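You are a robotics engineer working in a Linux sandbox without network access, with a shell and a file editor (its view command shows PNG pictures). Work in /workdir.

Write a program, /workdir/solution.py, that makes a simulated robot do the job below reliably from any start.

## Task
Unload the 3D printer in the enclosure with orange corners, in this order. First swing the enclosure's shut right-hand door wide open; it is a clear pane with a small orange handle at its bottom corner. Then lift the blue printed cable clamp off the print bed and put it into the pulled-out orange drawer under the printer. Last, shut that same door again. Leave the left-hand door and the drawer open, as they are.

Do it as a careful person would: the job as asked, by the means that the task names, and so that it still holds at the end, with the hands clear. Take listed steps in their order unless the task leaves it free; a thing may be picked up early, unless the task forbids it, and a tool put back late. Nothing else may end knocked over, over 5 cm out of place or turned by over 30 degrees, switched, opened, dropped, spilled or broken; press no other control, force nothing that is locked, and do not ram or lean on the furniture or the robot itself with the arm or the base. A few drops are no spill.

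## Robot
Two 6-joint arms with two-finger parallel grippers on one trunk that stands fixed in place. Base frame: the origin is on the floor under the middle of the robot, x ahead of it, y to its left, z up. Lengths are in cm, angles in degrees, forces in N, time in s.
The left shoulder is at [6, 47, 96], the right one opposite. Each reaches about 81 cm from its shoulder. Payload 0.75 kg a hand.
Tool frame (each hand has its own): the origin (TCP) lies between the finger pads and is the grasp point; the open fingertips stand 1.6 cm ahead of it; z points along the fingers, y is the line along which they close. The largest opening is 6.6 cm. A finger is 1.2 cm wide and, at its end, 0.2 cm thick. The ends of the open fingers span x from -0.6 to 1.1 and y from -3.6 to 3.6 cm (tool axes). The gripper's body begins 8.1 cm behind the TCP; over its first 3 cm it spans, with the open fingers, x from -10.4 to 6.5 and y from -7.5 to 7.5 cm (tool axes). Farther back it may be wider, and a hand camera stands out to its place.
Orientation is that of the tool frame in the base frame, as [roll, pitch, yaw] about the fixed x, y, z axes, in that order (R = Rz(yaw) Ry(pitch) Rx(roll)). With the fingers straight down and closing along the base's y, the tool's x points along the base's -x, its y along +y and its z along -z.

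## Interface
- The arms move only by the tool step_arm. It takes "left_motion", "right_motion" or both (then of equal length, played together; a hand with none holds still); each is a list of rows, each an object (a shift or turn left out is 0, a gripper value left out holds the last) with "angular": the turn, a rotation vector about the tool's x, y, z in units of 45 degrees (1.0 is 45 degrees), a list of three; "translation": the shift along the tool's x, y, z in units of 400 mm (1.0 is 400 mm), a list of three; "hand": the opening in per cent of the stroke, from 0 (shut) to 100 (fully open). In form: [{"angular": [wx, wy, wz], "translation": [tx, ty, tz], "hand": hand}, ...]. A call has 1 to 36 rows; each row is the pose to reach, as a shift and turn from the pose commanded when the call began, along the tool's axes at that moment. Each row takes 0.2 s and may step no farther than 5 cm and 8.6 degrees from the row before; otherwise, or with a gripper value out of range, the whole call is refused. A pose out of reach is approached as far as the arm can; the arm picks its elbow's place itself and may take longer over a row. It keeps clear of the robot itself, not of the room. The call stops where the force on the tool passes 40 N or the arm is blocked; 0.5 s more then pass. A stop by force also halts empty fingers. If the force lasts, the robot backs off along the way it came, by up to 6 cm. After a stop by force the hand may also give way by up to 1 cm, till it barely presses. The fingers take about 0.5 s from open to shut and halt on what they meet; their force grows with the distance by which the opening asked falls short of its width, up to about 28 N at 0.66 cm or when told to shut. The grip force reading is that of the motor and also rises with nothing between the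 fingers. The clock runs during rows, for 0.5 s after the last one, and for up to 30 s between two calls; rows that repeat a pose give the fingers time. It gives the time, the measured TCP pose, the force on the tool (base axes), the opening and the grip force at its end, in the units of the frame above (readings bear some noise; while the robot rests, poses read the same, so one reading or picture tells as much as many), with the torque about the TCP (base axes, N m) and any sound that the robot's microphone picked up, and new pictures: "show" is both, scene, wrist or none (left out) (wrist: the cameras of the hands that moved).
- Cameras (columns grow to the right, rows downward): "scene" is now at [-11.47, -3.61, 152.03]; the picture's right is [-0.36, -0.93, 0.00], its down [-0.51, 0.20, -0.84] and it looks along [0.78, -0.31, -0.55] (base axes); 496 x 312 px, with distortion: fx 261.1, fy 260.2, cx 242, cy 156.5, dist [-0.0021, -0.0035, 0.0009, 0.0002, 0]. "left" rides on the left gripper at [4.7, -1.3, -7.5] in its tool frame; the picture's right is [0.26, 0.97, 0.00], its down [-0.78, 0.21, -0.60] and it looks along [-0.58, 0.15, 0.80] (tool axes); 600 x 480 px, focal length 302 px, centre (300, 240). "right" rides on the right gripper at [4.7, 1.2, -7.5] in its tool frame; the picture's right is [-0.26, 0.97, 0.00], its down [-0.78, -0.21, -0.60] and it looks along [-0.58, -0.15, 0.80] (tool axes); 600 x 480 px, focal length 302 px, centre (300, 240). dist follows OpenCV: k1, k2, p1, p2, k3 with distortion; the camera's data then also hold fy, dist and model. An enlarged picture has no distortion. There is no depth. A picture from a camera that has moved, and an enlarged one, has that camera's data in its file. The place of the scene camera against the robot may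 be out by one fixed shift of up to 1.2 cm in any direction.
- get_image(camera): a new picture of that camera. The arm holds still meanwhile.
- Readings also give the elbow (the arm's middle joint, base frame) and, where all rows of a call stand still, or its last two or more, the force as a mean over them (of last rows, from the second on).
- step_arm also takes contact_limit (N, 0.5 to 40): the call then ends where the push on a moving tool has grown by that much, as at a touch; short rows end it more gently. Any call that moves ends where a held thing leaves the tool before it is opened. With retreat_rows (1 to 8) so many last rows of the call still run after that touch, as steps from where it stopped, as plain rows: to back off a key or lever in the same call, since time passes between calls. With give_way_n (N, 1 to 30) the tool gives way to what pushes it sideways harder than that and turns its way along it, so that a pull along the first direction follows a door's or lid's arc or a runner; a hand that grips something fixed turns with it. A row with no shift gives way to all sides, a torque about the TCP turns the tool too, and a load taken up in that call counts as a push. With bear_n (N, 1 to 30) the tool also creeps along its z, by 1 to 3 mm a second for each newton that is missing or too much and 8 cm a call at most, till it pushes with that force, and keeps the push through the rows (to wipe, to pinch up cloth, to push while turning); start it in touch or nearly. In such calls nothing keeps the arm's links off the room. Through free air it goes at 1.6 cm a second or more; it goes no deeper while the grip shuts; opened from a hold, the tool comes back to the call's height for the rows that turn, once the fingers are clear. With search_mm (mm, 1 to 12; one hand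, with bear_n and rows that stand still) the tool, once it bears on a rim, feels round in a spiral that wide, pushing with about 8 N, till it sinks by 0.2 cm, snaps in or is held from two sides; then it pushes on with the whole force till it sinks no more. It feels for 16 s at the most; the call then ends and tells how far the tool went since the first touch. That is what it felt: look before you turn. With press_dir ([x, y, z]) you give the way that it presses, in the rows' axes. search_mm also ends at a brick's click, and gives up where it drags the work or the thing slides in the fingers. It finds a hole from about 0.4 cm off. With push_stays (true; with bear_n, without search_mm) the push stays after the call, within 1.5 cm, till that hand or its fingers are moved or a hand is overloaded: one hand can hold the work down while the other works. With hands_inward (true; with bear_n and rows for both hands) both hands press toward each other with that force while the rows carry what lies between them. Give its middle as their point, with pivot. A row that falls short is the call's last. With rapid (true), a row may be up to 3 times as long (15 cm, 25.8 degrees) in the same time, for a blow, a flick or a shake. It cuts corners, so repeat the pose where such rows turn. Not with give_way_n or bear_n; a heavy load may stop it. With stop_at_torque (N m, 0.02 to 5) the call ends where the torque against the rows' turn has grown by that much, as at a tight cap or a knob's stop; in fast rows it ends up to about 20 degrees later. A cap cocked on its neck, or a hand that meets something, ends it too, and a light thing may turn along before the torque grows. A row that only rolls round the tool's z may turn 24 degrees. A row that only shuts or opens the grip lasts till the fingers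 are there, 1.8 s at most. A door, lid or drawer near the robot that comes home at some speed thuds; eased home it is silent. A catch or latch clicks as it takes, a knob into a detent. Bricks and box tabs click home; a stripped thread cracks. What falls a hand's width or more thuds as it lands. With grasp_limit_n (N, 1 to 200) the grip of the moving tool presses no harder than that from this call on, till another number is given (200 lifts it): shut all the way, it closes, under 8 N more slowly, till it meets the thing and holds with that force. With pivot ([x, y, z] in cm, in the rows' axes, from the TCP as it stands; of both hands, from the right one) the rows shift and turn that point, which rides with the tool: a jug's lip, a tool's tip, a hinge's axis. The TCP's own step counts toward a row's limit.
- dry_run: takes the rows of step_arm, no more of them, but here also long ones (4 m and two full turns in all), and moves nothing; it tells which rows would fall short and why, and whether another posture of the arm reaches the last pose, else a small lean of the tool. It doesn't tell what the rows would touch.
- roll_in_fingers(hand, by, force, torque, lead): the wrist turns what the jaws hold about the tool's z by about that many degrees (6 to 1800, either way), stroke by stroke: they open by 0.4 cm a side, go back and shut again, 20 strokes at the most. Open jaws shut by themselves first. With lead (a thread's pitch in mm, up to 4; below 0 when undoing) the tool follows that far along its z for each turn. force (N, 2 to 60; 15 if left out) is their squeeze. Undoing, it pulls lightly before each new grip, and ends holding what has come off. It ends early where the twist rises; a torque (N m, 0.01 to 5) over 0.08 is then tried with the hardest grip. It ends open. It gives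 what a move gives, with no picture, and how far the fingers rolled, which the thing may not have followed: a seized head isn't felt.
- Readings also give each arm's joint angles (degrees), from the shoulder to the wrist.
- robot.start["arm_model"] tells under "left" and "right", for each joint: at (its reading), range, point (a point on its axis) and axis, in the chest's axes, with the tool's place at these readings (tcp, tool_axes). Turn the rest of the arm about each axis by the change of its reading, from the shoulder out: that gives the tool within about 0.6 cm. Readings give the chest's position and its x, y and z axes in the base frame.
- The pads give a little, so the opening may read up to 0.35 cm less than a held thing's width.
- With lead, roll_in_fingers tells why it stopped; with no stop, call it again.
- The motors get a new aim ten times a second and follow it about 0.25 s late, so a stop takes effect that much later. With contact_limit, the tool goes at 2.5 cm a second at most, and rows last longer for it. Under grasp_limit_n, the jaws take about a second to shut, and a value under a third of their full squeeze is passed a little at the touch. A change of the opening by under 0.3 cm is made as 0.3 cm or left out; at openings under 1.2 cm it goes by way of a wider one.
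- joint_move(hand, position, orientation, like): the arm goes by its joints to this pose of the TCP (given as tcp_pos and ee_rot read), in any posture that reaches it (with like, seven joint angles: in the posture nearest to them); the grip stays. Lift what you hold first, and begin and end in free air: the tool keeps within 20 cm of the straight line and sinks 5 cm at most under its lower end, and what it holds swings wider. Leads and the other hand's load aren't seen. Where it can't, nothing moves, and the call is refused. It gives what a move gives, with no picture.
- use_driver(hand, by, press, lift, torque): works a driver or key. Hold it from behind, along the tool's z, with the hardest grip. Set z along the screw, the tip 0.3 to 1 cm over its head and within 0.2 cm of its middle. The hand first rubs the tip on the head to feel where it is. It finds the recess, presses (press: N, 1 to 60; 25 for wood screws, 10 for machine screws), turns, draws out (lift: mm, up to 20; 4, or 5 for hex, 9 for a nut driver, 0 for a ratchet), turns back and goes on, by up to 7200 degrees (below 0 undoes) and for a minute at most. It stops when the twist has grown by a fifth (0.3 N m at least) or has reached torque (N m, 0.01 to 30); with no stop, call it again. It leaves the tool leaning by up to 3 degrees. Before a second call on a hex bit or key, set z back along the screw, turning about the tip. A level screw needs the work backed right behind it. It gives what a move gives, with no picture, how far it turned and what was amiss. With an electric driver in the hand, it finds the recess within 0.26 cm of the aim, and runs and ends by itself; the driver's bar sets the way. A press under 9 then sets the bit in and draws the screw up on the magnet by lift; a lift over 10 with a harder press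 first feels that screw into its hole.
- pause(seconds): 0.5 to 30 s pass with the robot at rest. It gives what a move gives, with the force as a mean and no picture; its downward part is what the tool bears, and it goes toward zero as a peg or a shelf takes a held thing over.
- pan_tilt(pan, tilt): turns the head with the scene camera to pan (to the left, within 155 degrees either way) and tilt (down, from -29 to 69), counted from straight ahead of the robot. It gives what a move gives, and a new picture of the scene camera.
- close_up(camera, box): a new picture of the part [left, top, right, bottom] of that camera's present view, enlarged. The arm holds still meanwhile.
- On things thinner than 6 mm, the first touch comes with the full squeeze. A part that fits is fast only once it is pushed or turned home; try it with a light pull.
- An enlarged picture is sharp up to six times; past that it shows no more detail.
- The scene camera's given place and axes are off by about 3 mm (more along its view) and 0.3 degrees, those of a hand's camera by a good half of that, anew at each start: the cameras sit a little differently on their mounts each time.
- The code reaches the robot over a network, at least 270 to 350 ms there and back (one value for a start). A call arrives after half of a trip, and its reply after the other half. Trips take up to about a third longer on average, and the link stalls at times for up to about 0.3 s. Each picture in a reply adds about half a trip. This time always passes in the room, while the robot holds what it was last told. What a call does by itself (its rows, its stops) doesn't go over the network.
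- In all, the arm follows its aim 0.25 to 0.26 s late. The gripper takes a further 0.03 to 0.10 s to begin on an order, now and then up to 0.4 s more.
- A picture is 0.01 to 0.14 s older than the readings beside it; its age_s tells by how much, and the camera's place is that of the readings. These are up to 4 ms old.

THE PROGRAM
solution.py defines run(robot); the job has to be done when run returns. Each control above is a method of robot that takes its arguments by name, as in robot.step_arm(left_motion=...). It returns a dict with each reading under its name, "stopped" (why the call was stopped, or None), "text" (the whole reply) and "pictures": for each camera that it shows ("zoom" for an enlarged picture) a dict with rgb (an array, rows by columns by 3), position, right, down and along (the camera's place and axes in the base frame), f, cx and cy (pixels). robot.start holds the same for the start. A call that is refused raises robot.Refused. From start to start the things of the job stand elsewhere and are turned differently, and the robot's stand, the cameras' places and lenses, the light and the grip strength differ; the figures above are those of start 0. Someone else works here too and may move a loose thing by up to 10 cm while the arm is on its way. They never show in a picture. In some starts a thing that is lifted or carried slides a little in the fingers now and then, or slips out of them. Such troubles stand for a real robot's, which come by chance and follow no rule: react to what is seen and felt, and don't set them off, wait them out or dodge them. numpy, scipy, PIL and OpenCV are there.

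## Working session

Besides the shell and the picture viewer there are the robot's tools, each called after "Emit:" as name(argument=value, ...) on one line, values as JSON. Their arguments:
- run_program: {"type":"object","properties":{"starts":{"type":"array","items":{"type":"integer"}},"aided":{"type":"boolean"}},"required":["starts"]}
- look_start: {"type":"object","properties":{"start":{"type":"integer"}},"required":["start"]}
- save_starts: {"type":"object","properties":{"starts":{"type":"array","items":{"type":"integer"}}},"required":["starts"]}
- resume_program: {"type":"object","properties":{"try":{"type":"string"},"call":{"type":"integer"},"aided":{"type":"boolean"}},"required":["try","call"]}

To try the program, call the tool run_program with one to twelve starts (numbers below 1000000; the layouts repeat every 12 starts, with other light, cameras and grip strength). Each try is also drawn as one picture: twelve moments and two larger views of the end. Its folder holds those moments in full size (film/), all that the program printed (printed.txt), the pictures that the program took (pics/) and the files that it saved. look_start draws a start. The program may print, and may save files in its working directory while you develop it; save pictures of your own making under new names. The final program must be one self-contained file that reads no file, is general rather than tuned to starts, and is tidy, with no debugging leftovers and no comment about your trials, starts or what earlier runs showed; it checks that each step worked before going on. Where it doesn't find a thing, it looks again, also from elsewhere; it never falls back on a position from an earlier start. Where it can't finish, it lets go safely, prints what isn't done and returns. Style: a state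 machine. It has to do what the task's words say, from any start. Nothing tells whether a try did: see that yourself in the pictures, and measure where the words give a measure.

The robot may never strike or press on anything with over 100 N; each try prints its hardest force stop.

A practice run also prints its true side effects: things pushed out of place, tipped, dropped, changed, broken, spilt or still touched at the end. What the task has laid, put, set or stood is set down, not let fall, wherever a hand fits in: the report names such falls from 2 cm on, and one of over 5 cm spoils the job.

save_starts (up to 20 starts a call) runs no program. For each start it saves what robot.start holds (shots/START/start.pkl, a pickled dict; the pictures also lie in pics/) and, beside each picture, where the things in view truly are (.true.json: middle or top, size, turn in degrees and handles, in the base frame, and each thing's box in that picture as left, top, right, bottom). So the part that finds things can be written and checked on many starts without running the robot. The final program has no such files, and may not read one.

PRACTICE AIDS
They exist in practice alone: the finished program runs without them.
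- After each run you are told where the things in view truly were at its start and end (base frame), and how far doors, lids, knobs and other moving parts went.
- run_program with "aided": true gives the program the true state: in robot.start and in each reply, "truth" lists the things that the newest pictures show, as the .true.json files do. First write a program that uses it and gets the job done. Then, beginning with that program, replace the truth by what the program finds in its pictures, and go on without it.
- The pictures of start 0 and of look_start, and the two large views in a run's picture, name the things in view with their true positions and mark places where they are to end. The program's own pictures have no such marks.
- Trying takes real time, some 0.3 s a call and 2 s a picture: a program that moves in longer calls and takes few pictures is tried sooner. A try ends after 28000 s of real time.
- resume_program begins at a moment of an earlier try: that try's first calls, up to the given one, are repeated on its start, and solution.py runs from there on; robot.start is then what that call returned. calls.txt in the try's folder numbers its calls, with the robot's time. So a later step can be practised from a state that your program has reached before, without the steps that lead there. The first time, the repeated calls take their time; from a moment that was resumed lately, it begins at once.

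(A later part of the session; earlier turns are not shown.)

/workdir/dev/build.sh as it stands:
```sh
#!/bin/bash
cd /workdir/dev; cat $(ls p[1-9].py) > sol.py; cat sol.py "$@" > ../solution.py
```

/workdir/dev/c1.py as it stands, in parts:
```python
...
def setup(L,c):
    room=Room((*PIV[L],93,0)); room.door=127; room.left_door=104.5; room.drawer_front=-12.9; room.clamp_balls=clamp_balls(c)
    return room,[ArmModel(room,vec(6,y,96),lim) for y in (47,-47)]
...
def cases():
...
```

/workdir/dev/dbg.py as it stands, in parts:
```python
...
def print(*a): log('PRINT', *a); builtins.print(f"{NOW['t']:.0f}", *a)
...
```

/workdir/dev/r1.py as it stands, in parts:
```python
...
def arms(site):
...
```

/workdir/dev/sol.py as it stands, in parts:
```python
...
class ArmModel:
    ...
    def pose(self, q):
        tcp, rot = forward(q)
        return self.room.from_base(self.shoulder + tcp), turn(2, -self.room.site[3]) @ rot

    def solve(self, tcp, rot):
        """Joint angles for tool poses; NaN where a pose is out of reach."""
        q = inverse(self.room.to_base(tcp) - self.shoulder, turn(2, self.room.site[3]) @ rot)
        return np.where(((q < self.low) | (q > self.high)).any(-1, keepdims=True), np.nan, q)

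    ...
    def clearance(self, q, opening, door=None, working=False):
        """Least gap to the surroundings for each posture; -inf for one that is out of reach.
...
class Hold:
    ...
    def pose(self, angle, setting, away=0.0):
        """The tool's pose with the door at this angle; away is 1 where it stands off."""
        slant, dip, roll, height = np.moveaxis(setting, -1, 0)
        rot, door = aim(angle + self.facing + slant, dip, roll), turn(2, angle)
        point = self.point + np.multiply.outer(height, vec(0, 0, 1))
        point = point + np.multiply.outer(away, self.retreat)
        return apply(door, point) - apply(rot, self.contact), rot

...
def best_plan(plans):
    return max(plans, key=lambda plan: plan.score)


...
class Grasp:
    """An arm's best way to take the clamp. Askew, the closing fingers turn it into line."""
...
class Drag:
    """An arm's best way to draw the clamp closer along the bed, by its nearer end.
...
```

```bash
cd /workdir/dev; cat p1.py; cat p5.py
```

```text
"""Unload the 3D printer: open the right door, put the clamp into the drawer, shut the door.

Lengths are in cm and angles in degrees. All planning is done in the enclosure's frame: its
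origin is at the foot of the right door's hinge, x points into the enclosure, y to the left, z up.
"""
import collections
import contextlib
import copy
import enum
import itertools

import cv2
import numpy as np
from scipy.ndimage import map_coordinates
from scipy.optimize import least_squares
from scipy.spatial import ConvexHull
from scipy.spatial.distance import cdist
from scipy.spatial.transform import Rotation


# ------------------------------------------------------------------------------------ geometry

def vec(*values):
    return np.array(values, float)


def turn(axis, degrees):
    """Rotation matrices about the x (0), y (1) or z (2) axis."""
    angle = np.radians(np.asarray(degrees, float))
    i, j = (axis + 1) % 3, (axis + 2) % 3
    rot = np.zeros(angle.shape + (3, 3))
    rot[..., axis, axis] = 1
    rot[..., i, i] = rot[..., j, j] = np.cos(angle)
    rot[..., j, i] = np.sin(angle)
    rot[..., i, j] = -np.sin(angle)
    return rot


def apply(rot, v):
    return (rot @ np.asarray(v, float)[..., None])[..., 0]


def rotvec(rot):
    return Rotation.from_matrix(rot).as_rotvec(degrees=True)


def from_rotvec(v):
    return Rotation.from_rotvec(v, degrees=True).as_matrix()


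def aim(heading, dip, roll=0.0):
    """Tool axes with the fingers along this heading, dipped below the level and rolled."""
    return turn(2, heading) @ turn(1, 90 + np.asarray(dip, float)) @ turn(2, roll)


def grid(*axes):
    """One flat array per axis, which together hold every combination."""
    return np.array(list(itertools.product(*axes)), float).T


def corners(x0, x1, y0, y1, z0, z1):
    return grid((x0, x1), (y0, y1), (z0, z1)).T


def beads(start, end, count):
    return np.linspace(start, end, count, axis=-2)


# ------------------------------------------------------------------------ the room and the arms

TABLE_HEIGHT = 93.0
BED_Z = 6.5
DRAWER_FLOOR_Z = -9.9
DRAWER_Y = (4.0, 20.6)
DOOR_WIDTH = 21.8
LEFT_HINGE = vec(0, 44.2, 0)

FIXED_BOXES = (
    (0.5, 55.6, -5.5, 49.7, -5.0, 0.0),         # table top
    (0.5, 55.6, -5.5, 49.7, 43.2, 62.0),        # roof and what stands on it
    (0.5, 5.7, -5.5, 0.0, -93.0, 43.2),         # right post
    (0.5, 5.7, 44.2, 49.7, -93.0, 43.2),        # left post
    (-1.0, 0.5, 45.7, 49.0, 3.0, 11.0),         # power button
    (5.0, 55.6, -5.0, -2.0, 0.0, 43.2),         # right pane
    (5.0, 55.6, 46.2, 49.2, 0.0, 43.2),         # left pane
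    (1.6, 6.0, 5.3, 32.2, 0.0, 3.5),            # printer's panel, with its keys and dial
    (2.4, 6.0, 5.3, 32.2, 0.0, 5.1),
    (4.7, 30.0, 5.3, 32.2, 0.0, BED_Z),         # print bed and its tab
    (2.6, 5.0, 21.5, 29.5, 6.2, BED_Z),
    (22.5, 31.0, 8.5, 15.0, 26.5, 43.0),        # print head
    (27.0, 37.0, -2.0, 44.0, 27.5, 43.0),       # gantry
    (28.5, 39.0, 0.0, 7.5, 0.0, 43.0),          # right column
    (28.5, 39.0, 31.5, 44.0, 0.0, 43.0),        # left column
    (-1.8, 1.0, 21.8, 38.5, -10.2, -5.4),       # shut drawer
    (4.0, 60.0, -84.0, -27.5, -93.0, 62.0),     # the black enclosure and the room its door takes
    (-6.0, 4.0, -34.0, -30.6, 3.5, 57.0),
    (-17.4, -6.0, -32.0, -28.9, 3.5, 57.0))
DOOR_BOXES = np.array([(-0.3, 0.3, -0.5, DOOR_WIDTH, 0.3, 43.2),        # pane
                       (-2.9, 0.3, 18.6, DOOR_WIDTH, 0.3, 1.7)])        # handle
TRUNK_BOXES = ((-20.0, 18.5, -62.0, 62.0, 0.0, 84.0), (-24.0, -7.0, -9.0, 9.0, 84.0, 160.0))
ARM_FOOT = (-12.0, 9.7, -9.4, 9.4, -96.0, -5.2)      # seen from the shoulder

UPPER_ARM, FOREARM, HAND = vec(5.955, 0, 30), 30.0, 19.97
LONGEST_SPAN = 60.2                                 # from the shoulder to the wrist
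JOINT_LEVERS = vec(1.1, 1.1, 0.8, 0.3, 0.35, 0.2)   # how far a degree moves the hand
FULL_OPENING = 6.6
FINGERTIP = 1.6
FINGER_BALLS = np.array([  # x, y beyond the pad, z, radius
    (0.25, 0.1, 1.2, 0.5), (0.2, 0.4, -0.2, 0.8), (0.1, 0.8, -2.0, 1.2), (0.0, 1.4, -4.2, 1.7),
    (0.0, 2.1, -6.5, 2.1)])
HAND_BALLS = np.array(  # the rail, the bracket, the wrist
    [(0, y, -8.6, r) for y, r in ((-5.6, 2.4), (-2.8, 2.8), (0, 3.0), (2.8, 2.8), (5.6, 2.4))]
    + [(-8.2, 0, -10.6, 2.9), (-4.8, 0, -12.0, 2.3), (0, 0, -13.0, 3.0), (0, 0, -16.5, 3.2)])
CAMERA_BALL = vec(5.3, 1.35, -8.3, 1.4)
FOREARM_RADII = vec(3.6, 3.4, 3.3, 3.3, 3.3, 3.2, 3.0, 2.8, 2.9, 3.4, 3.7)
ELBOW_BALLS = np.array([(x, y, 30, 3.5) for x in (1, 6) for y in (-3.0, 3.0)])
UPPER_ARM_RADII = np.full(8, 5.3)
NO_BALLS = np.zeros((0, 4))


def box_distance(points, boxes):
    """Signed distance of each point from the nearest of the axis-aligned boxes."""
    boxes = np.asarray(boxes, np.float32).reshape(-1, 3, 2)
    points = np.moveaxis(points, -1, 0).astype(np.float32, order="C")
    best = np.full(points.shape[1:], np.inf, np.float32)
    for box in boxes:
        x, y, z = (np.maximum(low - p, p - high) for (low, high), p in zip(box, points))
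        outside = np.sqrt(np.maximum(x, 0) ** 2 + np.maximum(y, 0) ** 2 + np.maximum(z, 0) ** 2)
        best = np.minimum(best, outside + np.minimum(np.maximum(np.maximum(x, y), z), 0))
    return best


def ball_distance(points, balls):
    """Signed distance of each point from the nearest of the balls (x, y, z, radius)."""
    if not len(balls) or not points.size:
        return np.full(points.shape[:-1], np.inf)
    apart = cdist(points.reshape(-1, 3), balls[:, :3]) - balls[:, 3]
    return apart.min(1).reshape(points.shape[:-1])


class Room:
    """What is known of the enclosure and of the things in it."""

    def __init__(self, site):
        self.site = np.array(site, float)   # the enclosure's x, y, z and yaw in the base frame
        self.door = 0.0
        self.left_door = 100.0              # until they are measured: standing open,
        self.drawer_front = -16.0           # and as far out as it goes
        self.drawer_contents = NO_BALLS
        self.clamp_balls = NO_BALLS

    def from_base(self, points):
        return (points - self.site[:3]) @ turn(2, self.site[3])

    def to_base(self, points):
        return points @ turn(2, self.site[3]).T + self.site[:3]

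    def drawer_walls(self):
        front, (right, left) = self.drawer_front, DRAWER_Y
        return [(x0, x1, y0, y1, -10.3, -5.5) for x0, x1, y0, y1 in (
            (front, front + 0.3, right, left), (front, 1, right, right + 0.3),
            (front, 1, left - 0.3, left))]

    def distance(self, points):
        """Distance from everything but the right door and the clamp."""
        floor = (self.drawer_front - 2, 1, *DRAWER_Y, -10.3, DRAWER_FLOOR_Z)
        mirrored = ((points - LEFT_HINGE) * vec(1, -1, 1)) @ turn(2, self.left_door)
        return np.min([box_distance(points, [*FIXED_BOXES, *self.drawer_walls(), floor]),
                       box_distance(mirrored, DOOR_BOXES) - 0.7,
                       ball_distance(points, self.drawer_contents)], axis=0)

    def shelter(self, points):
        """How far points lie inside the space low over the table and the drawer."""
        return -box_distance(points, [(0.0, 50, -2, 46, -5, 17),
                                      (self.drawer_front + 1, 8, 4.0, 20.6, -15, 17)])


def links(q):
    """Elbow and wrist, seen from the shoulder, and the tool's axes at joint angles q."""
    upper = turn(2, q[..., 0]) @ turn(1, q[..., 1])
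    fore = upper @ turn(1, q[..., 2])
    elbow = upper @ UPPER_ARM
    tool = fore @ turn(2, q[..., 3]) @ turn(1, q[..., 4]) @ turn(2, q[..., 5])
    return elbow, elbow + FOREARM * fore[..., 2], tool


def forward(q):
    """The TCP, seen from the shoulder, and the tool's axes at joint angles q."""
    _, wrist, rot = links(np.asarray(q, float))
    return wrist + HAND * rot[..., 2], rot


def inverse(tcp, rot):
    """Joint angles for tool poses that are given from the shoulder."""
    w = tcp - HAND * rot[..., 2]
    upper, kink = np.linalg.norm(UPPER_ARM), np.arctan2(UPPER_ARM[0], UPPER_ARM[2])
    cosine = ((w ** 2).sum(-1) - upper ** 2 - FOREARM ** 2) / (2 * upper * FOREARM)
    bend = np.arccos(np.clip(cosine, -1, 1))
    lift = (np.arctan2(np.hypot(w[..., 0], w[..., 1]), w[..., 2])
            - np.arctan2(FOREARM * np.sin(bend), upper + FOREARM * np.cos(bend)))
    waist = np.arctan2(w[..., 1], w[..., 0])
    m = turn(1, -np.degrees(lift + bend)) @ turn(2, -np.degrees(waist)) @ rot
    return np.degrees(np.stack([
        waist, lift - kink, bend + kink, np.arctan2(m[..., 1, 2], m[..., 0, 2]),
        np.arccos(np.clip(m[..., 2, 2], -1, 1)), np.arctan2(m[..., 2, 1], -m[..., 2, 0])], -1))


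class ArmModel:
    """An arm's poses and clearances in the enclosure's frame, in true joint angles."""

    def __init__(self, room, shoulder, limits):
        self.room, self.shoulder = room, shoulder
        self.low, self.high = limits[:, 0] + 8, limits[:, 1] - 8
        self.low[0], self.high[0] = -105, 105
        self.low[4] = 14            # the wrist stays bent one way, off its singular posture
        self.low[2] = 22            # the elbow is never quite straight
        self.offsets = np.zeros(6)  # true joint angles less their readings
        self.shyness = 0.5          # how far it stays from where the robot stops it to spare itself
        self.load = NO_BALLS        # what the hand holds, in the tool's frame
        self.other_arm = NO_BALLS   # the idle arm, in the base frame
        self.doubt = 0.0            # grows while a step keeps failing
        self.random = np.random.default_rng(0)

    def waver(self, scores):
        """The scores of plans, blurred by doubt so that one that fails is not repeated for ever."""
        return scores + self.random.normal(0, self.doubt, len(scores))

    def pose(self, q):
        tcp, rot = forward(q)
        return self.room.from_base(self.shoulder + tcp), turn(2, -self.room.site[3]) @ rot

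    def solve(self, tcp, rot):
        """Joint angles for tool poses; NaN where a pose is out of reach."""
        q = inverse(self.room.to_base(tcp) - self.shoulder, turn(2, self.room.site[3]) @ rot)
        return np.where(((q < self.low) | (q > self.high)).any(-1, keepdims=True), np.nan, q)

    def balls(self, q, opening):
        """Balls round the fingers, load, hand, forearm, elbow and upper arm, in that order.

        Gives their centres in the base frame, and their radii.
        """
        elbow, wrist, rot = links(q)
        finger = FINGER_BALLS + vec(0, opening / 2, 0, 0)
        camera = CAMERA_BALL * vec(1, -np.sign(self.shoulder[1]), 1, 1)
        tool = np.r_[finger, finger * vec(1, -1, 1, 1), self.load, HAND_BALLS, [camera]]
        centres = np.concatenate([
            wrist[:, None] + (tool[:, :3] + vec(0, 0, HAND)) @ rot.transpose(0, 2, 1),
            beads(wrist, elbow, len(FOREARM_RADII)),
            ELBOW_BALLS[:, :3] @ turn(1, -q[:, 1]) @ turn(2, -q[:, 0]),
            beads(elbow * 7 / 8, elbow * 0, len(UPPER_ARM_RADII))], 1)
        radii = np.r_[tool[:, 3], FOREARM_RADII, ELBOW_BALLS[:, 3], UPPER_ARM_RADII]
        return centres + self.shoulder, radii

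    def clearance(self, q, opening, door=None, working=False):
        """Least gap to the surroundings for each posture; -inf for one that is out of reach.

        The fingers of a working hand are meant to be at the door or the clamp, and may come
        closer to other things than the rest of the arm.
        """
        shape = q.shape[:-1]
        door = np.broadcast_to(self.room.door if door is None else door, shape).ravel()
        q = q.reshape(-1, 6)
        result = np.full(len(q), -np.inf)
        valid = ~np.isnan(q[:, 0])
        centres, radii = self.balls(q[valid], opening)
        points = self.room.from_base(centres)
        gap = np.minimum(self.room.distance(points), ball_distance(centres, self.other_arm) - 2)
        work_gap = np.minimum(box_distance(points @ turn(2, door[valid]), DOOR_BOXES),
                              ball_distance(points, self.room.clamp_balls))
        fingers = 2 * len(FINGER_BALLS)
        if working:
            work_gap[:, :fingers] = np.inf
            gap[:, :fingers] += np.tile(vec(1.5, 1.3, 1.2, 0.8, 0.4), 2)
            gap[:, fingers:fingers + len(self.load)] = np.inf
        elif len(self.load):    # what is carried stays where it could be taken up again if it fell
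            middle = points[:, fingers:fingers + len(self.load)].mean(1)
            gap[:, 0] = np.minimum(gap[:, 0], self.room.shelter(middle) + 2)
        result[valid] = np.minimum((np.minimum(gap, work_gap) - radii).min(1),
                                   2 * (self.own_gap(q[valid], opening) - self.shyness))
        return result.reshape(shape)

    def own_gap(self, q, opening):
        """Least gap to the robot itself, as it reckons it, or to the wrist's singular place."""
        centres, radii = self.balls(q - self.offsets, opening)
        count = len(radii) - len(FOREARM_RADII) - len(ELBOW_BALLS) - len(UPPER_ARM_RADII)
        tool, upper = centres[:, :count], centres[:, -len(UPPER_ARM_RADII):]
        squares = ((tool ** 2).sum(-1)[..., None] + (upper ** 2).sum(-1)[:, None]
                   - 2 * tool @ upper.transpose(0, 2, 1))
        own = np.minimum(np.sqrt(np.abs(squares.min(-1))) - 6.0,
                         box_distance(tool - self.shoulder, ARM_FOOT))
        outward = ((centres[:, count] - self.shoulder) * turn(2, q[:, 0])[..., 0]).sum(-1)
        return np.min([(own - radii[:count]).min(1), (outward - 5) / 2,
                       (box_distance(centres, TRUNK_BOXES) - radii).min(1)], axis=0)


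# ---------------------------------------------------------------------------------- the station

SHUT_WITHIN = 1.2   # a door that shows no larger angle is shut
DOOR_SWEEP = apply(turn(2, np.arange(0, 131, 10)), vec(0, 23, 1))
LEFT_DOOR_SWEEP, LEFT_DOOR_ANGLES = corners(-22, 0, 36, 58, 0, 2), np.arange(60, 131, 0.7)
DRAWER_REGION = corners(-17, 3, 3, 22, -10, -5)
CLAMP_REGION = np.r_[corners(1, 30, 0, 44, 0, 8), DRAWER_REGION]


class Station:
    """The robot at the enclosure: it measures the room and has one arm at work at a time."""

    def __init__(self, robot):
        self.head = Head(robot)
        if not any(self.head.find_enclosure(pan) for pan in (None, 0, -35, 35)):
            raise Setback("the enclosure is not in sight")
        self.room = Room(self.head.site())
        self.arms = [Arm(robot, hand, self.room) for hand in ("left", "right")]
        self.arm = self.arms[0]     # the one at work
        self.sighted = False        # whether its last picture showed the landmarks
        self.head.face(vec(-8, 16, 4))
        self.glance_at_left_door()
        self.homes = {}
        for arm, other in (self.arms, self.arms[::-1]):
            arm.other_arm = other.body()
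            self.arm, self.homes[arm] = arm, folded_posture(arm)
            self.rest()
            other.other_arm = arm.body()
        if not self.head.align(self.head.close_view(corners(-3, 3, -4, 48, -10, 6)), 100):
            raise Setback("the enclosure's front is hidden")
        self.room.site = self.head.site()
        self.calibration = Calibration(self.room, self.arms)
        self.measure_left_door()
        self.measure_drawer()
        self.measure_door()

    def rest(self):
        """Fold the working arm up; tells whether it had to move."""
        home = self.homes[self.arm]
        away = travel(self.arm.q, home) > 6
        if away:
            self.arm.go(home)
        return away

    def employ(self, arm):
        """Set an arm to work. At first its hand is shown the printer, to calibrate it."""
        if arm is not self.arm:
            self.rest()
        self.arm = arm
        for posture in [] if arm.sightings else viewpoints(arm, vec(3, 18, 2.5), 10):
            arm.go(posture)
            self.sight()
            if arm.sightings:
                break
        if not arm.sightings:
            raise Setback(f"the {arm.hand} hand's camera does not make out the enclosure")
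        return arm

    def scenery(self):
        return LANDMARKS + drawer_at(self.room.drawer_front)

    def sight(self):
        """Look with the working hand, and correct its calibration by the landmarks that it sees."""
        arm, door = self.arm, door_at(self.room.door)
        fixed, loose = (self.scenery(), door) if self.room.door else (self.scenery() + door, [])
        view, tcp = arm.look(), arm.pose(arm.q)[0]
        fit = Fit(view, fixed, tcp, np.repeat((0.6, 1.5), 3), loose, search=False)
        if fit.share < (0.45 if arm.sightings else 0.8):
            fit = max(fit, Fit(view, fixed, tcp, np.repeat((1.2, 4.0), 3), loose),
                      key=lambda choice: choice.support)
        self.sighted = (fit.support >= 40 and fit.share >= 0.5
                        and self.calibration.add(arm, view, fit))
        return arm.view()

    def views(self, region):
        """Ever more thorough looks at a region: by the head, with the arm folded up, by hand."""
        yield self.head.close_view(region)
        self.rest()
        yield self.head.close_view(region)
        for arm in self.arms:
            for height in (18, 6):
                for posture in viewpoints(arm, region.mean(0), height)[:1]:
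                    self.employ(arm).go(posture)
                    yield self.sight()

    def find_setting(self, name, region, model, settings, scenery):
        for view in self.views(region):
            setting = best_setting(view, model, settings, scenery)
            if setting is not None:
                return setting, view
        raise Setback(f"{name} is not to be seen")

    def glance_at_left_door(self):
        """A first look, for folding the arms up; till then, one of them may hide the door."""
        view = self.head.close_view(LEFT_DOOR_SWEEP)
        angle = best_setting(view, left_door_at, LEFT_DOOR_ANGLES, LANDMARKS)
        if angle is not None:
            self.room.left_door = angle

    def measure_left_door(self):
        self.room.left_door, _ = self.find_setting(
            "the left door", LEFT_DOOR_SWEEP, left_door_at, LEFT_DOOR_ANGLES, LANDMARKS)

    def measure_drawer(self):
        self.room.drawer_front, view = self.find_setting(
            "the pulled-out drawer", DRAWER_REGION, drawer_at, np.arange(-17, -6, 0.15), LANDMARKS)
        self.room.drawer_contents = drawer_contents(view, self.room.drawer_front)

    def measure_door(self):
        angle, view = self.find_setting(
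            "the door", DOOR_SWEEP, door_at, np.arange(-2, 133, 0.7), self.scenery())
        angle = refine_door(view, angle, self.scenery())
        self.room.door = angle if angle > SHUT_WITHIN else 0.0

    def find_clamp(self):
        """The clamp's pose, wherever it lies."""
        for view in self.views(CLAMP_REGION):
            for foot in clamp_sightings(view, self.room):
                if not view.covers:
                    view = self.head.close_view(foot + corners(-5, 5, -5, 5, 0, 2))
                pose = clamp_pose(view, foot)
                if clamp_overlap(view, pose) > 0.4:
                    return pose
        raise Setback("the clamp is not to be seen")
```

```bash
cd /workdir/dev; cat p4.py; cat dbg.py; cat x_drag.py; cat c1.py c9.py c12.py
```

```text
# -------------------------------------------------------------------------------------- moving

STIFFNESS = vec(1.7, 2.4, 3.0, 0.85, 0.85, 0.85)    # N m for a degree that a joint is held back
FRICTION_LEADS = np.array([(-0.15, -0.5, -0.65, -0.3, -0.3, -0.3),     # going down
                           (0.15, 0.5, 0.3, 0.3, 0.3, 0.3)])           # going up


class Stopped(Setback):
    """A move was ended by the robot."""


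class Arm(ArmModel):
    """A real arm: it allows for its joints' friction and for the error of their readings."""

    def __init__(self, robot, hand, room):
        model = robot.start["arm_model"][hand]
        super().__init__(room, np.add(robot.start["chest position"], model["point"][1]),
                         np.delete(model["range"], 2, axis=0))
        self.robot, self.hand = robot, hand
        self.mount = np.zeros(6)        # shift and turn of the hand's camera on its mount
        self.sightings = []
        self.rising = np.ones(6, int)   # which way each joint last turned
        self.sag = 1.7                  # the shoulder's extra lead for lifting the stretched arm
        self.trim = np.zeros(3)         # what the commands need on top of the joints' leads
        self.opening = FULL_OPENING
        self.clicks = 0                 # how many have been heard during its moves
        self.note(robot.start)
        self.command = forward(self.reading)

    def note(self, reply):
        self.reply = reply
        self.clicks += "click" in reply["text"]
        self.width = reply[f"{self.hand}_grip_width"]
        rot = Rotation.from_euler("xyz", reply[f"{self.hand}_ee_rot"], degrees=True).as_matrix()
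        self.reading = inverse(np.array(reply[f"{self.hand}_tcp_pos"]) - self.shoulder, rot)

    @property
    def q(self):
        return self.reading + self.offsets

    @staticmethod
    def stretch(q):
        elbow, wrist, _ = links(q)
        return max((elbow + 1.2 * wrist) @ turn(2, q[0])[:, 0] / 80, 0)

    def lead(self, q, push):
        """How far the joints' commands have to be ahead: for their friction, or for a push."""
        leads = FRICTION_LEADS.copy()
        leads[0, 1] -= self.sag * self.stretch(q)
        if push is None:
            return leads[self.rising, range(6)]
        levers = (self.pose(q + 0.01 * np.eye(6))[0] - self.pose(q)[0]) / np.radians(0.01) / 100
        return leads.mean(0) + levers @ push / STIFFNESS

    def send(self, poses):
        """Play commanded poses as rows."""
        rows = [self.command]
        for tcp, rot in poses:
            start, axes = rows[-1]
            twist = rotvec(axes.T @ rot)
            parts = int(max(np.linalg.norm(tcp - start) / 4.5, np.linalg.norm(twist) / 7.5)) + 1
            rows += [(start + share * (tcp - start), axes @ from_rotvec(share * twist))
                     for share in np.linspace(0, 1, parts + 1)[1:]]
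        rows = rows[1:]
        while rows:
            origin, axes = self.command
            part = list(itertools.takewhile(
                lambda row: np.linalg.norm(rotvec(axes.T @ row[1])) < 150, rows[:36]))
            motion = [{"translation": ((tcp - origin) @ axes / 40).tolist(),
                       "angular": (rotvec(axes.T @ rot) / 45).tolist(),
                       "hand": 100 * self.opening / FULL_OPENING} for tcp, rot in part]
            self.note(self.robot.step_arm(**{f"{self.hand}_motion": motion}))
            if self.reply["stopped"]:
                self.halt(self.reply["stopped"])
            if "out of reach" in self.reply["text"]:
                self.shyness += 0.4
                self.halt("has come to the end of its reach")
            self.command, rows = part[-1], rows[len(part):]

    def halt(self, reason):
        """Begin afresh from where the arm has come to a stand."""
        self.command = forward(self.reading + self.lead(self.q, np.zeros(3)))
        self.trim = np.zeros(3)
        raise Stopped(f"the {self.hand} arm {reason}")

    def drive(self, path, pace, touching=False, push=None):
        """Go along a joint path, by pace cm a row (a number or a function of the postures)."""
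        paces = np.broadcast_to(pace(path) if callable(pace) else pace, len(path))
        times = np.r_[0, np.cumsum(travel(path[:-1], path[1:]) / paces[1:] + 1e-9)]
        rows = np.linspace(0, times[-1], int(times[-1]) + 2)[1:]
        poses, extreme, was_rising = [], path[0], self.rising[1]
        for q in np.array([np.interp(rows, times, joint) for joint in path.T]).T:
            back = (extreme - q) * (2 * self.rising - 1)
            reverses = back > 0.12 / JOINT_LEVERS
            extreme = np.where(reverses | (back < 0), q, extreme)
            self.rising = self.rising ^ reverses
            tcp, rot = forward(extreme - self.offsets + self.lead(q, push))
            poses.append((tcp + self.trim, rot))
        self.send(poses + poses[-1:])
        if self.miss(path[-1]) > 4 and push is None:
            self.halt("has not got where it was sent")
        if not touching:
            self.learn(extreme, self.rising[1] != was_rising and travel(path[0], path[-1]) < 12)

    def learn(self, goal, shoulder_reversed):
        """Let the commands make up for what the arm has just missed its goal by."""
        miss = forward(goal - self.offsets)[0] - forward(self.reading)[0]
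        if shoulder_reversed and self.stretch(goal) > 0.3:
            lever = np.cross(turn(2, goal[0])[:, 1], forward(goal)[0]) * np.radians(1)
            short = miss @ lever / (lever @ lever)
            change = short * (2 * self.rising[1] - 1) / self.stretch(goal)
            self.sag = np.clip(self.sag + 0.7 * change, 0.5, 3.0)
            miss = miss if self.rising[1] else miss - 0.7 * short * lever
        self.trim = np.clip(self.trim + miss, -1.8, 1.8)

    def follow(self, path, pace, touching=False, push=None):
        """Drive along a path, and go on after the stops that mean nothing.

        A stretched arm's friction alone can pass for a push, and a pane that has brushed both
        open fingers for a thing that was held. A move into touch may be stopped at its very end.
        """
        path = densify(path, 0.25)
        while True:
            try:
                self.drive(path, pace, touching, push)
                return
            except Stopped as stop:
                done = travel(self.q, path).argmin()
                if "left the tool" in str(stop):
                    harmless = self.opening > 0
                else:
                    harmless = "force" in str(stop) and push is None and self.q[2] < 60
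                if touching and self.miss(path[-1]) < 0.6:
                    return
                if not harmless or done < 2:
                    raise
                path = np.array([self.q, *path[min(done + 1, len(path) - 1):]])

    def miss(self, goal):
        (p0, p1), (r0, r1) = forward([self.q, goal])
        return np.linalg.norm(p1 - p0) + 0.05 * np.linalg.norm(rotvec(r0.T @ r1))

    def reach(self, tcp, rot):
        """Joint angles for tool poses, which may fall a trifle short of those too far off."""
        wrist = tcp - HAND * rot[..., 2] - self.room.from_base(self.shoulder)
        span = np.linalg.norm(wrist, axis=-1, keepdims=True)
        q = self.solve(tcp - wrist / span * np.clip(span - LONGEST_SPAN, 0, 0.8), rot)
        if np.isnan(q).any():
            raise Setback(f"a pose is out of the {self.hand} arm's reach")
        return q

    def go(self, goal):
        """Go to a posture through free air, slowly where it is tight."""
        def pace(q):
            return np.clip(1.5 * self.clearance(q, self.opening), 1.5, 5.0)
        self.follow(route(self, self.q, goal, self.opening), pace)

    def glide(self, tcp, rot, pace=1.0, within=0.25, touching=False):
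        """Take the tool straight to a pose nearby; in free air, make up for what it misses by."""
        start, axes = self.pose(self.q)
        share = np.linspace(0, 1, 6)[1:, None]
        path = self.reach(start + share * (tcp - start),
                          axes @ from_rotvec(share * rotvec(axes.T @ rot)))
        self.follow([self.q, *path], pace, touching)
        for _ in range(3):
            if not touching and self.miss(path[-1]) > within:
                self.follow([self.q, path[-1]], 0.7)

    def bear(self, posture, force):
        """Push along the enclosure's x, with the force turned a little toward the arm's own line.

        Straight across that line, the friction of shoulder and elbow would lock the arm.
        """
        heading = np.clip(0.55 * (self.q[0] - self.room.site[3]), -28, 28)
        with contextlib.suppress(Stopped):
            self.follow([self.q, posture], 0.5, True, force * turn(2, heading)[:, 0])

    def grip(self, opening):
        if opening != self.opening:
            self.opening = opening
            self.send([self.command] * 3)

    def holds(self, widths):
        return self.opening == 0 and widths[0] < self.width < widths[1]

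    def body(self):
        centres, radii = self.balls(self.q[None], FULL_OPENING)
        return np.c_[centres[0], radii]

    def look(self):
        self.picture = self.robot.get_image(camera=self.hand)["pictures"][self.hand]
        return self.view()

    def view(self):
        """The picture that the hand has just taken, placed where its camera is believed to be."""
        tcp, rot = forward(self.reading)
        view = View(self.picture).moved(rot.T, -rot.T @ (tcp + self.shoulder))
        self.camera = view.eye, view.axes
        view.eye, view.axes = self.mounted(self.mount)
        view.covers = [finger.moved(np.eye(3), vec(0, side * self.width / 2, 0))
                       for finger, side in zip(FINGERS, (-1, 1))]
        return view.moved(*self.pose(self.q)[::-1])

    def mounted(self, mount):
        eye, axes = self.camera
        return eye + axes @ mount[:3], axes @ from_rotvec(mount[3:])


class Calibration:
    """Joint offsets, camera mounts and the enclosure's site, from what the hands have seen."""

    SITE_SPREAD = vec(0.8, 0.8, 0.5, 0.7)
    ARM_SPREAD = vec(0.5, 0.5, 0.5, 2.5, 2.5, 2.5, 0.17, 0.17, 0.3, 0.2, 0.2, 0.2)
    POSE_NOISE = vec(0.12, 0.12, 0.12, 0.25, 0.25, 0.25)

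    def __init__(self, room, arms):
        self.room, self.arms, self.first_site = room, arms, room.site.copy()
        self.values = np.zeros(4 + 12 * len(arms))
        self.spread = np.r_[self.SITE_SPREAD, np.tile(self.ARM_SPREAD, len(arms))]

    def add(self, arm, view, fit):
        """Take in a fit of the landmarks to a hand's picture, unless it belies all the others."""
        cost = np.sum(self.misses(self.values) ** 2) / 2
        seen = view.moved(*fit.inverse())
        noise = np.linalg.inv(fit.information) + np.diag(self.POSE_NOISE ** 2)
        arm.sightings.append((arm.reading, seen.eye, seen.axes, fit.pivot,
                              np.linalg.inv(np.linalg.cholesky(noise))))
        result = least_squares(self.misses, self.values, x_scale=self.spread)
        credible = result.cost < cost + 25
        if credible:
            self.values = result.x
        else:
            arm.sightings.pop()
        self.misses(self.values)
        return credible

    def misses(self, values):
        self.room.site = self.first_site + values[:4]
        misses = [values / self.spread]
        for arm, own in zip(self.arms, values[4:].reshape(-1, 12)):
            arm.offsets, arm.mount = own[:6], own[6:]
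            if arm.sightings:
                readings, eyes, axes, pivots, weights = map(np.array, zip(*arm.sightings))
                tcp, rot = arm.pose(readings + arm.offsets)
                eye, view_axes = arm.mounted(arm.mount)
                error = rot @ view_axes @ axes.transpose(0, 2, 1)
                shift = tcp + rot @ eye + apply(error, pivots - eyes) - pivots
                miss = apply(weights, np.c_[shift, rotvec(error)])
                miss[-1] *= 2
                misses.append(miss.ravel())
        return np.concatenate(misses)


class Head:
    """The scene camera, with its own idea of where the enclosure stands."""

    def __init__(self, robot):
        self.robot = robot
        self.picture = robot.start["pictures"]["scene"]
        self.rot, self.shift = np.eye(3), np.zeros(3)

    def turn_to(self, pan, tilt):
        self.picture = self.robot.pan_tilt(pan=float(pan), tilt=float(tilt))["pictures"]["scene"]

    def face(self, point):
        x, y, z = (point - self.shift) @ self.rot - self.picture["position"]
        self.turn_to(np.degrees(np.arctan2(y, x)), np.degrees(np.arctan2(-z, np.hypot(x, y))))

    def whole_view(self):
        return View(self.picture).moved(self.rot, self.shift)

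    def close_view(self, points):
        view = self.whole_view()
        pixels = np.clip(view.project(points), 0, view.size - 1)
        box = [*np.floor(pixels.min(0)), *np.ceil(pixels.max(0))]
        reply = self.robot.close_up(camera="scene", box=[int(edge) for edge in box])
        return View(reply["pictures"]["zoom"]).moved(self.rot, self.shift)

    def find_enclosure(self, pan):
        """Whether the enclosure shows with the head at this pan (None: as it stands)."""
        if pan is not None:
            self.turn_to(pan, 35)
        site = search_enclosure(View(self.picture))
        self.rot = turn(2, -site[3])
        self.shift = -self.rot @ site[:3]
        return self.align(self.whole_view(), 30)

    def align(self, view, least_support):
        fit = Fit(view, LANDMARKS, vec(0, 20, 0), (1.5, 1.5, 1, 0.3, 0.3, 3), search=False)
        if fit.support < least_support or fit.share < 0.45:
            return False
        rot, shift = fit.inverse()
        self.rot, self.shift = rot @ self.rot, rot @ self.shift + shift
        return True

    def site(self):
        middle = vec(0, 20, 0)
        yaw = -rotvec(self.rot)[2]
        return vec(*((middle - self.shift) @ self.rot - turn(2, yaw) @ middle), yaw)


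# ---- dev only: everything goes to log.txt / log.pkl
import pickle, time, builtins, traceback
np.set_printoptions(precision=2, suppress=True, linewidth=200)
LOG = {'moves': [], 'views': [], 'lines': []}
TRUTH = {}
NOW = {'t': 0, 'room': None}
def log(*a): LOG['lines'].append(f"{NOW['t']:5.0f} " + ' '.join(str(x) for x in a))
def print(*a): log('PRINT', *a); builtins.print(f"{NOW['t']:.0f}", *a)
def truth():
    r, o = NOW['room'], ''
    if 'blue cable clamp' in TRUTH and r is not None:
        c = TRUTH['blue cable clamp']; piv = np.array(TRUTH['orange enclosure right door']['pivot'])
        o += f" TRUE clamp {np.array(c['centre']) - piv} yaw {c['yaw'] + 90:.0f} tilt {c['tilt']} door {TRUTH['orange enclosure right door']['now']}"
    return o
SEEN = {}
def changes():
    o = ''
    for name, t in TRUTH.items():
        if name in ('orange enclosure right door', 'blue cable clamp'): continue
        now = np.array(t['now'] if 'now' in t else t['centre'], float)
        if name in SEEN and np.abs(now - SEEN[name]).max() > (0.03 if 'now' in t else .15): o += f' MOVED {name} {SEEN[name]} -> {now}'; SEEN[name] = now
        SEEN.setdefault(name, now)
    return o
def keep(view, tag, solids=(), scenery=(), **more):
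    LOG['views'].append(dict(tag=tag, jpg=cv2.imencode('.jpg', view.rgb[:, :, ::-1], [1, 95])[1], eye=view.eye, axes=view.axes, focal=view.focal, centre=view.centre, covers=[s.points for s in view.covers],
                             outline=outline(view, solids, scenery, 3)[1] if len(solids) else np.zeros((0, 2)), t=NOW['t'], **more))
    return len(LOG['views']) - 1
class Spy:
    def __init__(s, r): s.r, s.start, s.Refused = r, r.start, r.Refused; s.take(r.start)
    def take(s, reply):
        NOW['t'] = reply.get('t', NOW['t'])
        for t in reply.get('truth', []) or []: TRUTH[t['name']] = t
        snd = [l for l in reply.get('text', '').split('\n') if 'sound' in l.lower() or 'click' in l or 'thud' in l]
        if snd: log('SOUND', snd, {k: v for k, v in reply.items() if 'sound' in k or 'hear' in k})
        if reply.get('stopped'): log('STOP', reply['stopped'])
        return reply
    def __getattr__(s, name): return lambda **k: s.take(getattr(s.r, name)(**k))
def wrap(owner, name, after):
    old = getattr(owner, name) if not isinstance(owner, dict) else owner[name]
    def new(*a, **k):
        t = time.process_time(); r = old(*a, **k); NOW['cpu'] = round(time.process_time() - t, 1); after(r, *a, **k); return r
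    if isinstance(owner, dict): owner[name] = new
    else: setattr(owner, name, new)
_drive = Arm.drive
def drive(self, path, pace, touching=False, push=None):
    q0 = self.reading; NOW['room'] = self.room
    try: _drive(self, path, pace, touching, push)
    finally:
        self.force = np.array(self.reply[self.hand + '_wrist_force'])
        LOG['moves'].append(dict(hand=self.hand, q0=q0, q=self.reading, cmd=inverse(*self.command), rising=self.rising.copy(), goal=path[-1] - self.offsets, touching=touching, F=self.force, t=self.reply['t'], stopped=self.reply['stopped'], path=path[::4], offsets=self.offsets))
        p, R = self.pose(self.q); g = self.pose(path[-1])[0]
        log(f"  {self.hand[0]} p={p} miss={p - g} e={self.q[2]:.0f} up={self.rising[1]} trim={self.trim} F={self.force.round(0)} w={self.width} {'T' if touching else ''}{'' if push is None else round(float(np.linalg.norm(push)), 1)}" + changes())
Arm.drive = drive
wrap(Arm, 'grip', lambda r, s, o: log('  grip', round(o, 1), '->', s.width, changes()))
wrap(Fit, '__init__', lambda r, s, view, solids, pivot, spread, scenery=(), search=True: log('  fit', keep(view.moved(*s.inverse()), 'fit', solids, scenery), s.motion, s.support, round(s.share, 2)))
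wrap(globals(), 'best_setting', lambda r, view, model, settings, scenery, slack=4: log('  setting', keep(view, 'set', model(r) if r is not None else [], scenery), r if r is None else round(r, 2)))
wrap(globals(), 'clamp_sightings', lambda r, view, room: log('  sightings', keep(view, 'search'), r))
wrap(globals(), 'refine_clamp', lambda r, view, pose, spread, search: log('  clamp', pose, '->', r, 'overlap %.2f -> %.2f' % (clamp_overlap(view, pose), clamp_overlap(view, r)), truth()))
wrap(globals(), 'route', lambda r, arm, a, b, o: log('  route', len(r), 'len %.0f' % travel(np.array(r[1:]), np.array(r[:-1])).sum(), 'gap %.1f' % arm.clearance(densify(r), o).min(), 'cpu', NOW['cpu']))
wrap(globals(), 'best_swing', lambda r, *a: log('  swing', r.arm.hand, r.settings.tolist(), round(r.score, 2), 'cpu', NOW['cpu']))
wrap(Calibration, 'add', lambda r, s, arm, view, fit: log('  calib' + ('' if r else ' REJECTED'), 'site', s.room.site, 'off', arm.offsets, 'mount', arm.mount, 'chi', round(float((s.misses(s.values) ** 2).sum()), 1)))
wrap(Station, 'measure_door', lambda r, s: log('  door', round(s.room.door, 1), truth()))
wrap(Grasp, '__init__', lambda r, s, arm, clamp: log('  grasp', arm.hand, 'score %.1f skew %d dip %d' % (s.score, s.skew, s.dip)))
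wrap(Placement, '__init__', lambda r, s, *a: log('  place', s.spot, 'dip %d tilt %d' % (s.dip, s.tilt), 'cpu', NOW['cpu']))
_step = Job.step
def step(self, state):
    if state is not State.CHOOSE_STEP: log('==', state.name, truth())
    return _step(self, state)
Job.step = step
_run = run
def run(robot):
    try: _run(Spy(robot))
    except BaseException:
        log(traceback.format_exc()); raise
    finally:
        pickle.dump(LOG, open('log.pkl', 'wb')); open('log.txt', 'w').write('\n'.join(LOG['lines']) + '\n')
wrap(Drag, '__init__', lambda r, s, arm, clamp: log('  drag', arm.hand, 'score %.1f opening %.1f' % (s.score, s.opening), s.goal, s.rot[:, 2], 'roll %.0f' % np.degrees(np.arctan2(s.rot[2,1],-s.rot[2,0])), 'cpu', NOW['cpu']))
def _stays(r, a, pose, b):
    pixels = a.project(np.concatenate([solid.points for solid in clamp_at(pose)])); l, t, rr, bb = np.r_[pixels.min(0) - 15, pixels.max(0) + 15].clip(0).astype(int)
    m = np.array([a.mask[BLUE], b.mask[BLUE]])[:, t:bb, l:rr]; log('  seat', keep(a, 'seat'), keep(b, 'seat'), 'iou %.2f area %.0f %.0f' % (m.min(0).sum() / m.max(0).sum(), m[0].sum(), m[1].sum()), truth())
wrap(globals(), 'clamp_stays', _stays)
def _out(r, view, pose):
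    log('  sticks', r, ' '.join('%.2f' % clamp_overlap(view, pose + vec(*(s * turn(2, pose[3])[:, 0]), 0)) for s in (-.55, 0, .55, 1.1, 1.65)), keep(view, 'stick', clamp_at(pose)))
wrap(globals(), 'clamp_sticks_out', _out)

_grid = grid
def grid(*axes):
    if len(axes) == 4 and axes[1] == range(-88, 89, 4): axes = (axes[0], axes[1], range(18, 29, 2), axes[3])
    return _grid(*axes)
_pick = Job.pick_clamp
Job.pick_clamp = lambda self: State.DRAG_CLAMP if not self.visits[State.DRAG_CLAMP] else _pick(self)
import sys,pickle,numpy as np,glob,json,os
os.environ['OMP_NUM_THREADS']='1'
from sol import *
from multiprocessing import Pool
np.set_printoptions(precision=1,suppress=True,linewidth=200)
PIV={0:(54.4,-19.6),1:(49.4,10.4),2:(49.4,-19.6),3:(49.4,-19.6),5:(49.4,-19.6),4:(44.4,5.4),9:(44.4,5.4),10:(44.4,5.4),6:(49.4,-14.6),7:(49.4,-9.6),8:(44.4,-24.6),11:(44.4,-24.6)}
BASE={6:(60,3.2,-66),7:(60.2,11.7,26),8:(58.7,-.5,58),9:(58.8,21.7,-77),10:(55.4,23.9,64),11:(58.7,-2.8,-90),0:(63,4.1,-105),1:(63.2,23.1,-140),2:(58,8.4,-108),3:(58.9,-4.6,-43),4:(61.5,33.4,-154),5:(55.9,6.4,-127)}
CL={L:vec(b[0]-PIV[L][0],b[1]-PIV[L][1],6.5,b[2]+90) for L,b in BASE.items()}
st=pickle.load(open('../shots/100/start.pkl','rb')); lim=np.delete(st['arm_model']['left']['range'],2,axis=0)
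def setup(L,c):
    room=Room((*PIV[L],93,0)); room.door=127; room.left_door=104.5; room.drawer_front=-12.9; room.clamp_balls=clamp_balls(c)
    return room,[ArmModel(room,vec(6,y,96),lim) for y in (47,-47)]
def one(x):
    L,c=x; room,arms=setup(L,c)
    g=best_plan(Grasp(a,c) for a in arms)
    if np.isfinite(g.score): return 't' if abs(g.skew)>12 else '.'
    r=best_plan(Drag(a,c) for a in arms)
    return 'r' if np.isfinite(r.score) else 'X'
def cases():
    rng=np.random.default_rng(1); out=[]
    for L in sorted(CL):
        for k in range(24):
            while True:
                a=rng.uniform(0,6.28); c=CL[L]+rng.uniform(4,10)*vec(np.cos(a),np.sin(a),0,0)+vec(0,0,0,rng.normal(0,5))
                if 6<c[0]<27 and 9<c[1]<30: break
            out.append((L,c))
    return out
if __name__=='__main__':
    C=cases(); R=Pool(2).map(one,C)
    for L in sorted(CL): print(L,CL[L],''.join(sorted(r for (l,c),r in zip(C,R) if l==L)))
    pickle.dump([(l,c,r) for (l,c),r in zip(C,R)],open('../tmp/c1.pkl','wb'))
    print(lim)
from c1 import *
for L in sorted(CL):
    room,arms=setup(L,CL[L]); g=best_plan(Grasp(a,CL[L]) for a in arms)
    if np.isfinite(g.score):
        q=g.arm.solve(*g.pose(CL[L])); print(L,'LR'[arms.index(g.arm)],round(g.score,1),g.skew,g.dip,g.arm.clearance(q[None],5.5,working=True))
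    else: print(L,'rake')
from c1 import *
C=[(l,c) for l,c,r in pickle.load(open('../tmp/c1.pkl','rb')) if r in 'rX']+[(2,vec(16.67,28.38,6.5,162.9)),(0,vec(16.16,18.55,6.5,9.7)),(7,vec(14.6,25.95,6.5,112.9))]
def two(x):
    L,c=x; room,arms=setup(L,c); o=f'{L:2d} {c[0]:5.1f} {c[1]:5.1f} {c[3]:5.0f}'
    r=best_plan(Drag(a,c) for a in arms); q=np.array([r.arm.solve(*r.pose(c,*k)) for k in ((0,2.5),(0,0),(1,0))]); rot=r.rot
    sk=(np.degrees(np.arctan2(rot[1,2],rot[0,2]))-c[3]-r.flip+180)%360-180
    return o+f' {"LR"[arms.index(r.arm)]} {"pinch" if r.opening else "rake "} gap {r.arm.clearance(q,r.opening,working=True)} sk {sk:3.0f} dip {np.degrees(np.arcsin(-rot[2,2])):3.0f} roll {np.degrees(np.arctan2(rot[2,1],-rot[2,0])):4.0f} e {q[1,2]:.0f}'
if __name__=='__main__':
    for o in Pool(2).map(two,C): print(o)
```

```bash
cd /workdir/dev; ./build.sh dbg.py; export PYTHONPATH=.; python c9.py; cat > c13.py <<'E'
from c1 import *
def two(x):
    L,c=x; room,arms=setup(L,c)
    g=best_plan(Grasp(a,c) for a in arms)
    if np.isfinite(g.score) and g.dip>=36: return None
    o=f'{L:2d} {c[0]:5.1f} {c[1]:5.1f} {c[3]:5.0f}'
    o+=f' grasp {"LR"[arms.index(g.arm)]} sc {g.score:5.1f} skew {g.skew:4.0f} dip {g.dip:3.0f} |' 
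    r=best_plan(Drag(a,c) for a in arms)
    if not np.isfinite(r.score): return o+' no drag'
    q=np.array([r.arm.solve(*r.pose(c,*k)) for k in ((0,2.5),(0,0),(1,0))]); rot=r.rot
    sk=(np.degrees(np.arctan2(rot[1,2],rot[0,2]))-c[3]-r.flip+180)%360-180
    return o+f' {"LR"[arms.index(r.arm)]} {"pinch" if r.opening else "rake "} gap {r.arm.clearance(q,r.opening,working=True)} sk {sk:3.0f} dip {np.degrees(np.arcsin(-rot[2,2])):3.0f} goal {r.goal}'
if __name__=='__main__':
    C=cases(); R=Pool(2).map(two,C)
    print(len(C))
    for o in R:
        if o: print(o)
E
time python c13.py
```

```text
Traceback (most recent call last):
  File "/workdir/dev/c9.py", line 1, in <module>
    from c1 import *
  File "/workdir/dev/c1.py", line 3, in <module>
    from sol import *
  File "/workdir/dev/sol.py", line 12, in <module>
    import cv2
ModuleNotFoundError: No module named 'cv2'
Traceback (most recent call last):
  File "/workdir/dev/c13.py", line 1, in <module>
    from c1 import *
  File "/workdir/dev/c1.py", line 3, in <module>
    from sol import *
  File "/workdir/dev/sol.py", line 12, in <module>
    import cv2
ModuleNotFoundError: No module named 'cv2'

real	0m0.199s
user	0m0.247s
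sys	0m0.033s
```

```bash
cd /workdir; ls; ls runs 2>/dev/null | tail -5; find . -path '*056*' -name log.txt | head
```

```text
dev
pics
runs
shots
solution.py
start0
tmp
056_start319
056_start320
056_start323
056_start324
056_start329
./runs/056_start323/log.txt
./runs/056_start329/log.txt
./runs/056_start319/log.txt
./runs/056_start318/log.txt
./runs/056_start324/log.txt
./runs/056_start320/log.txt
```

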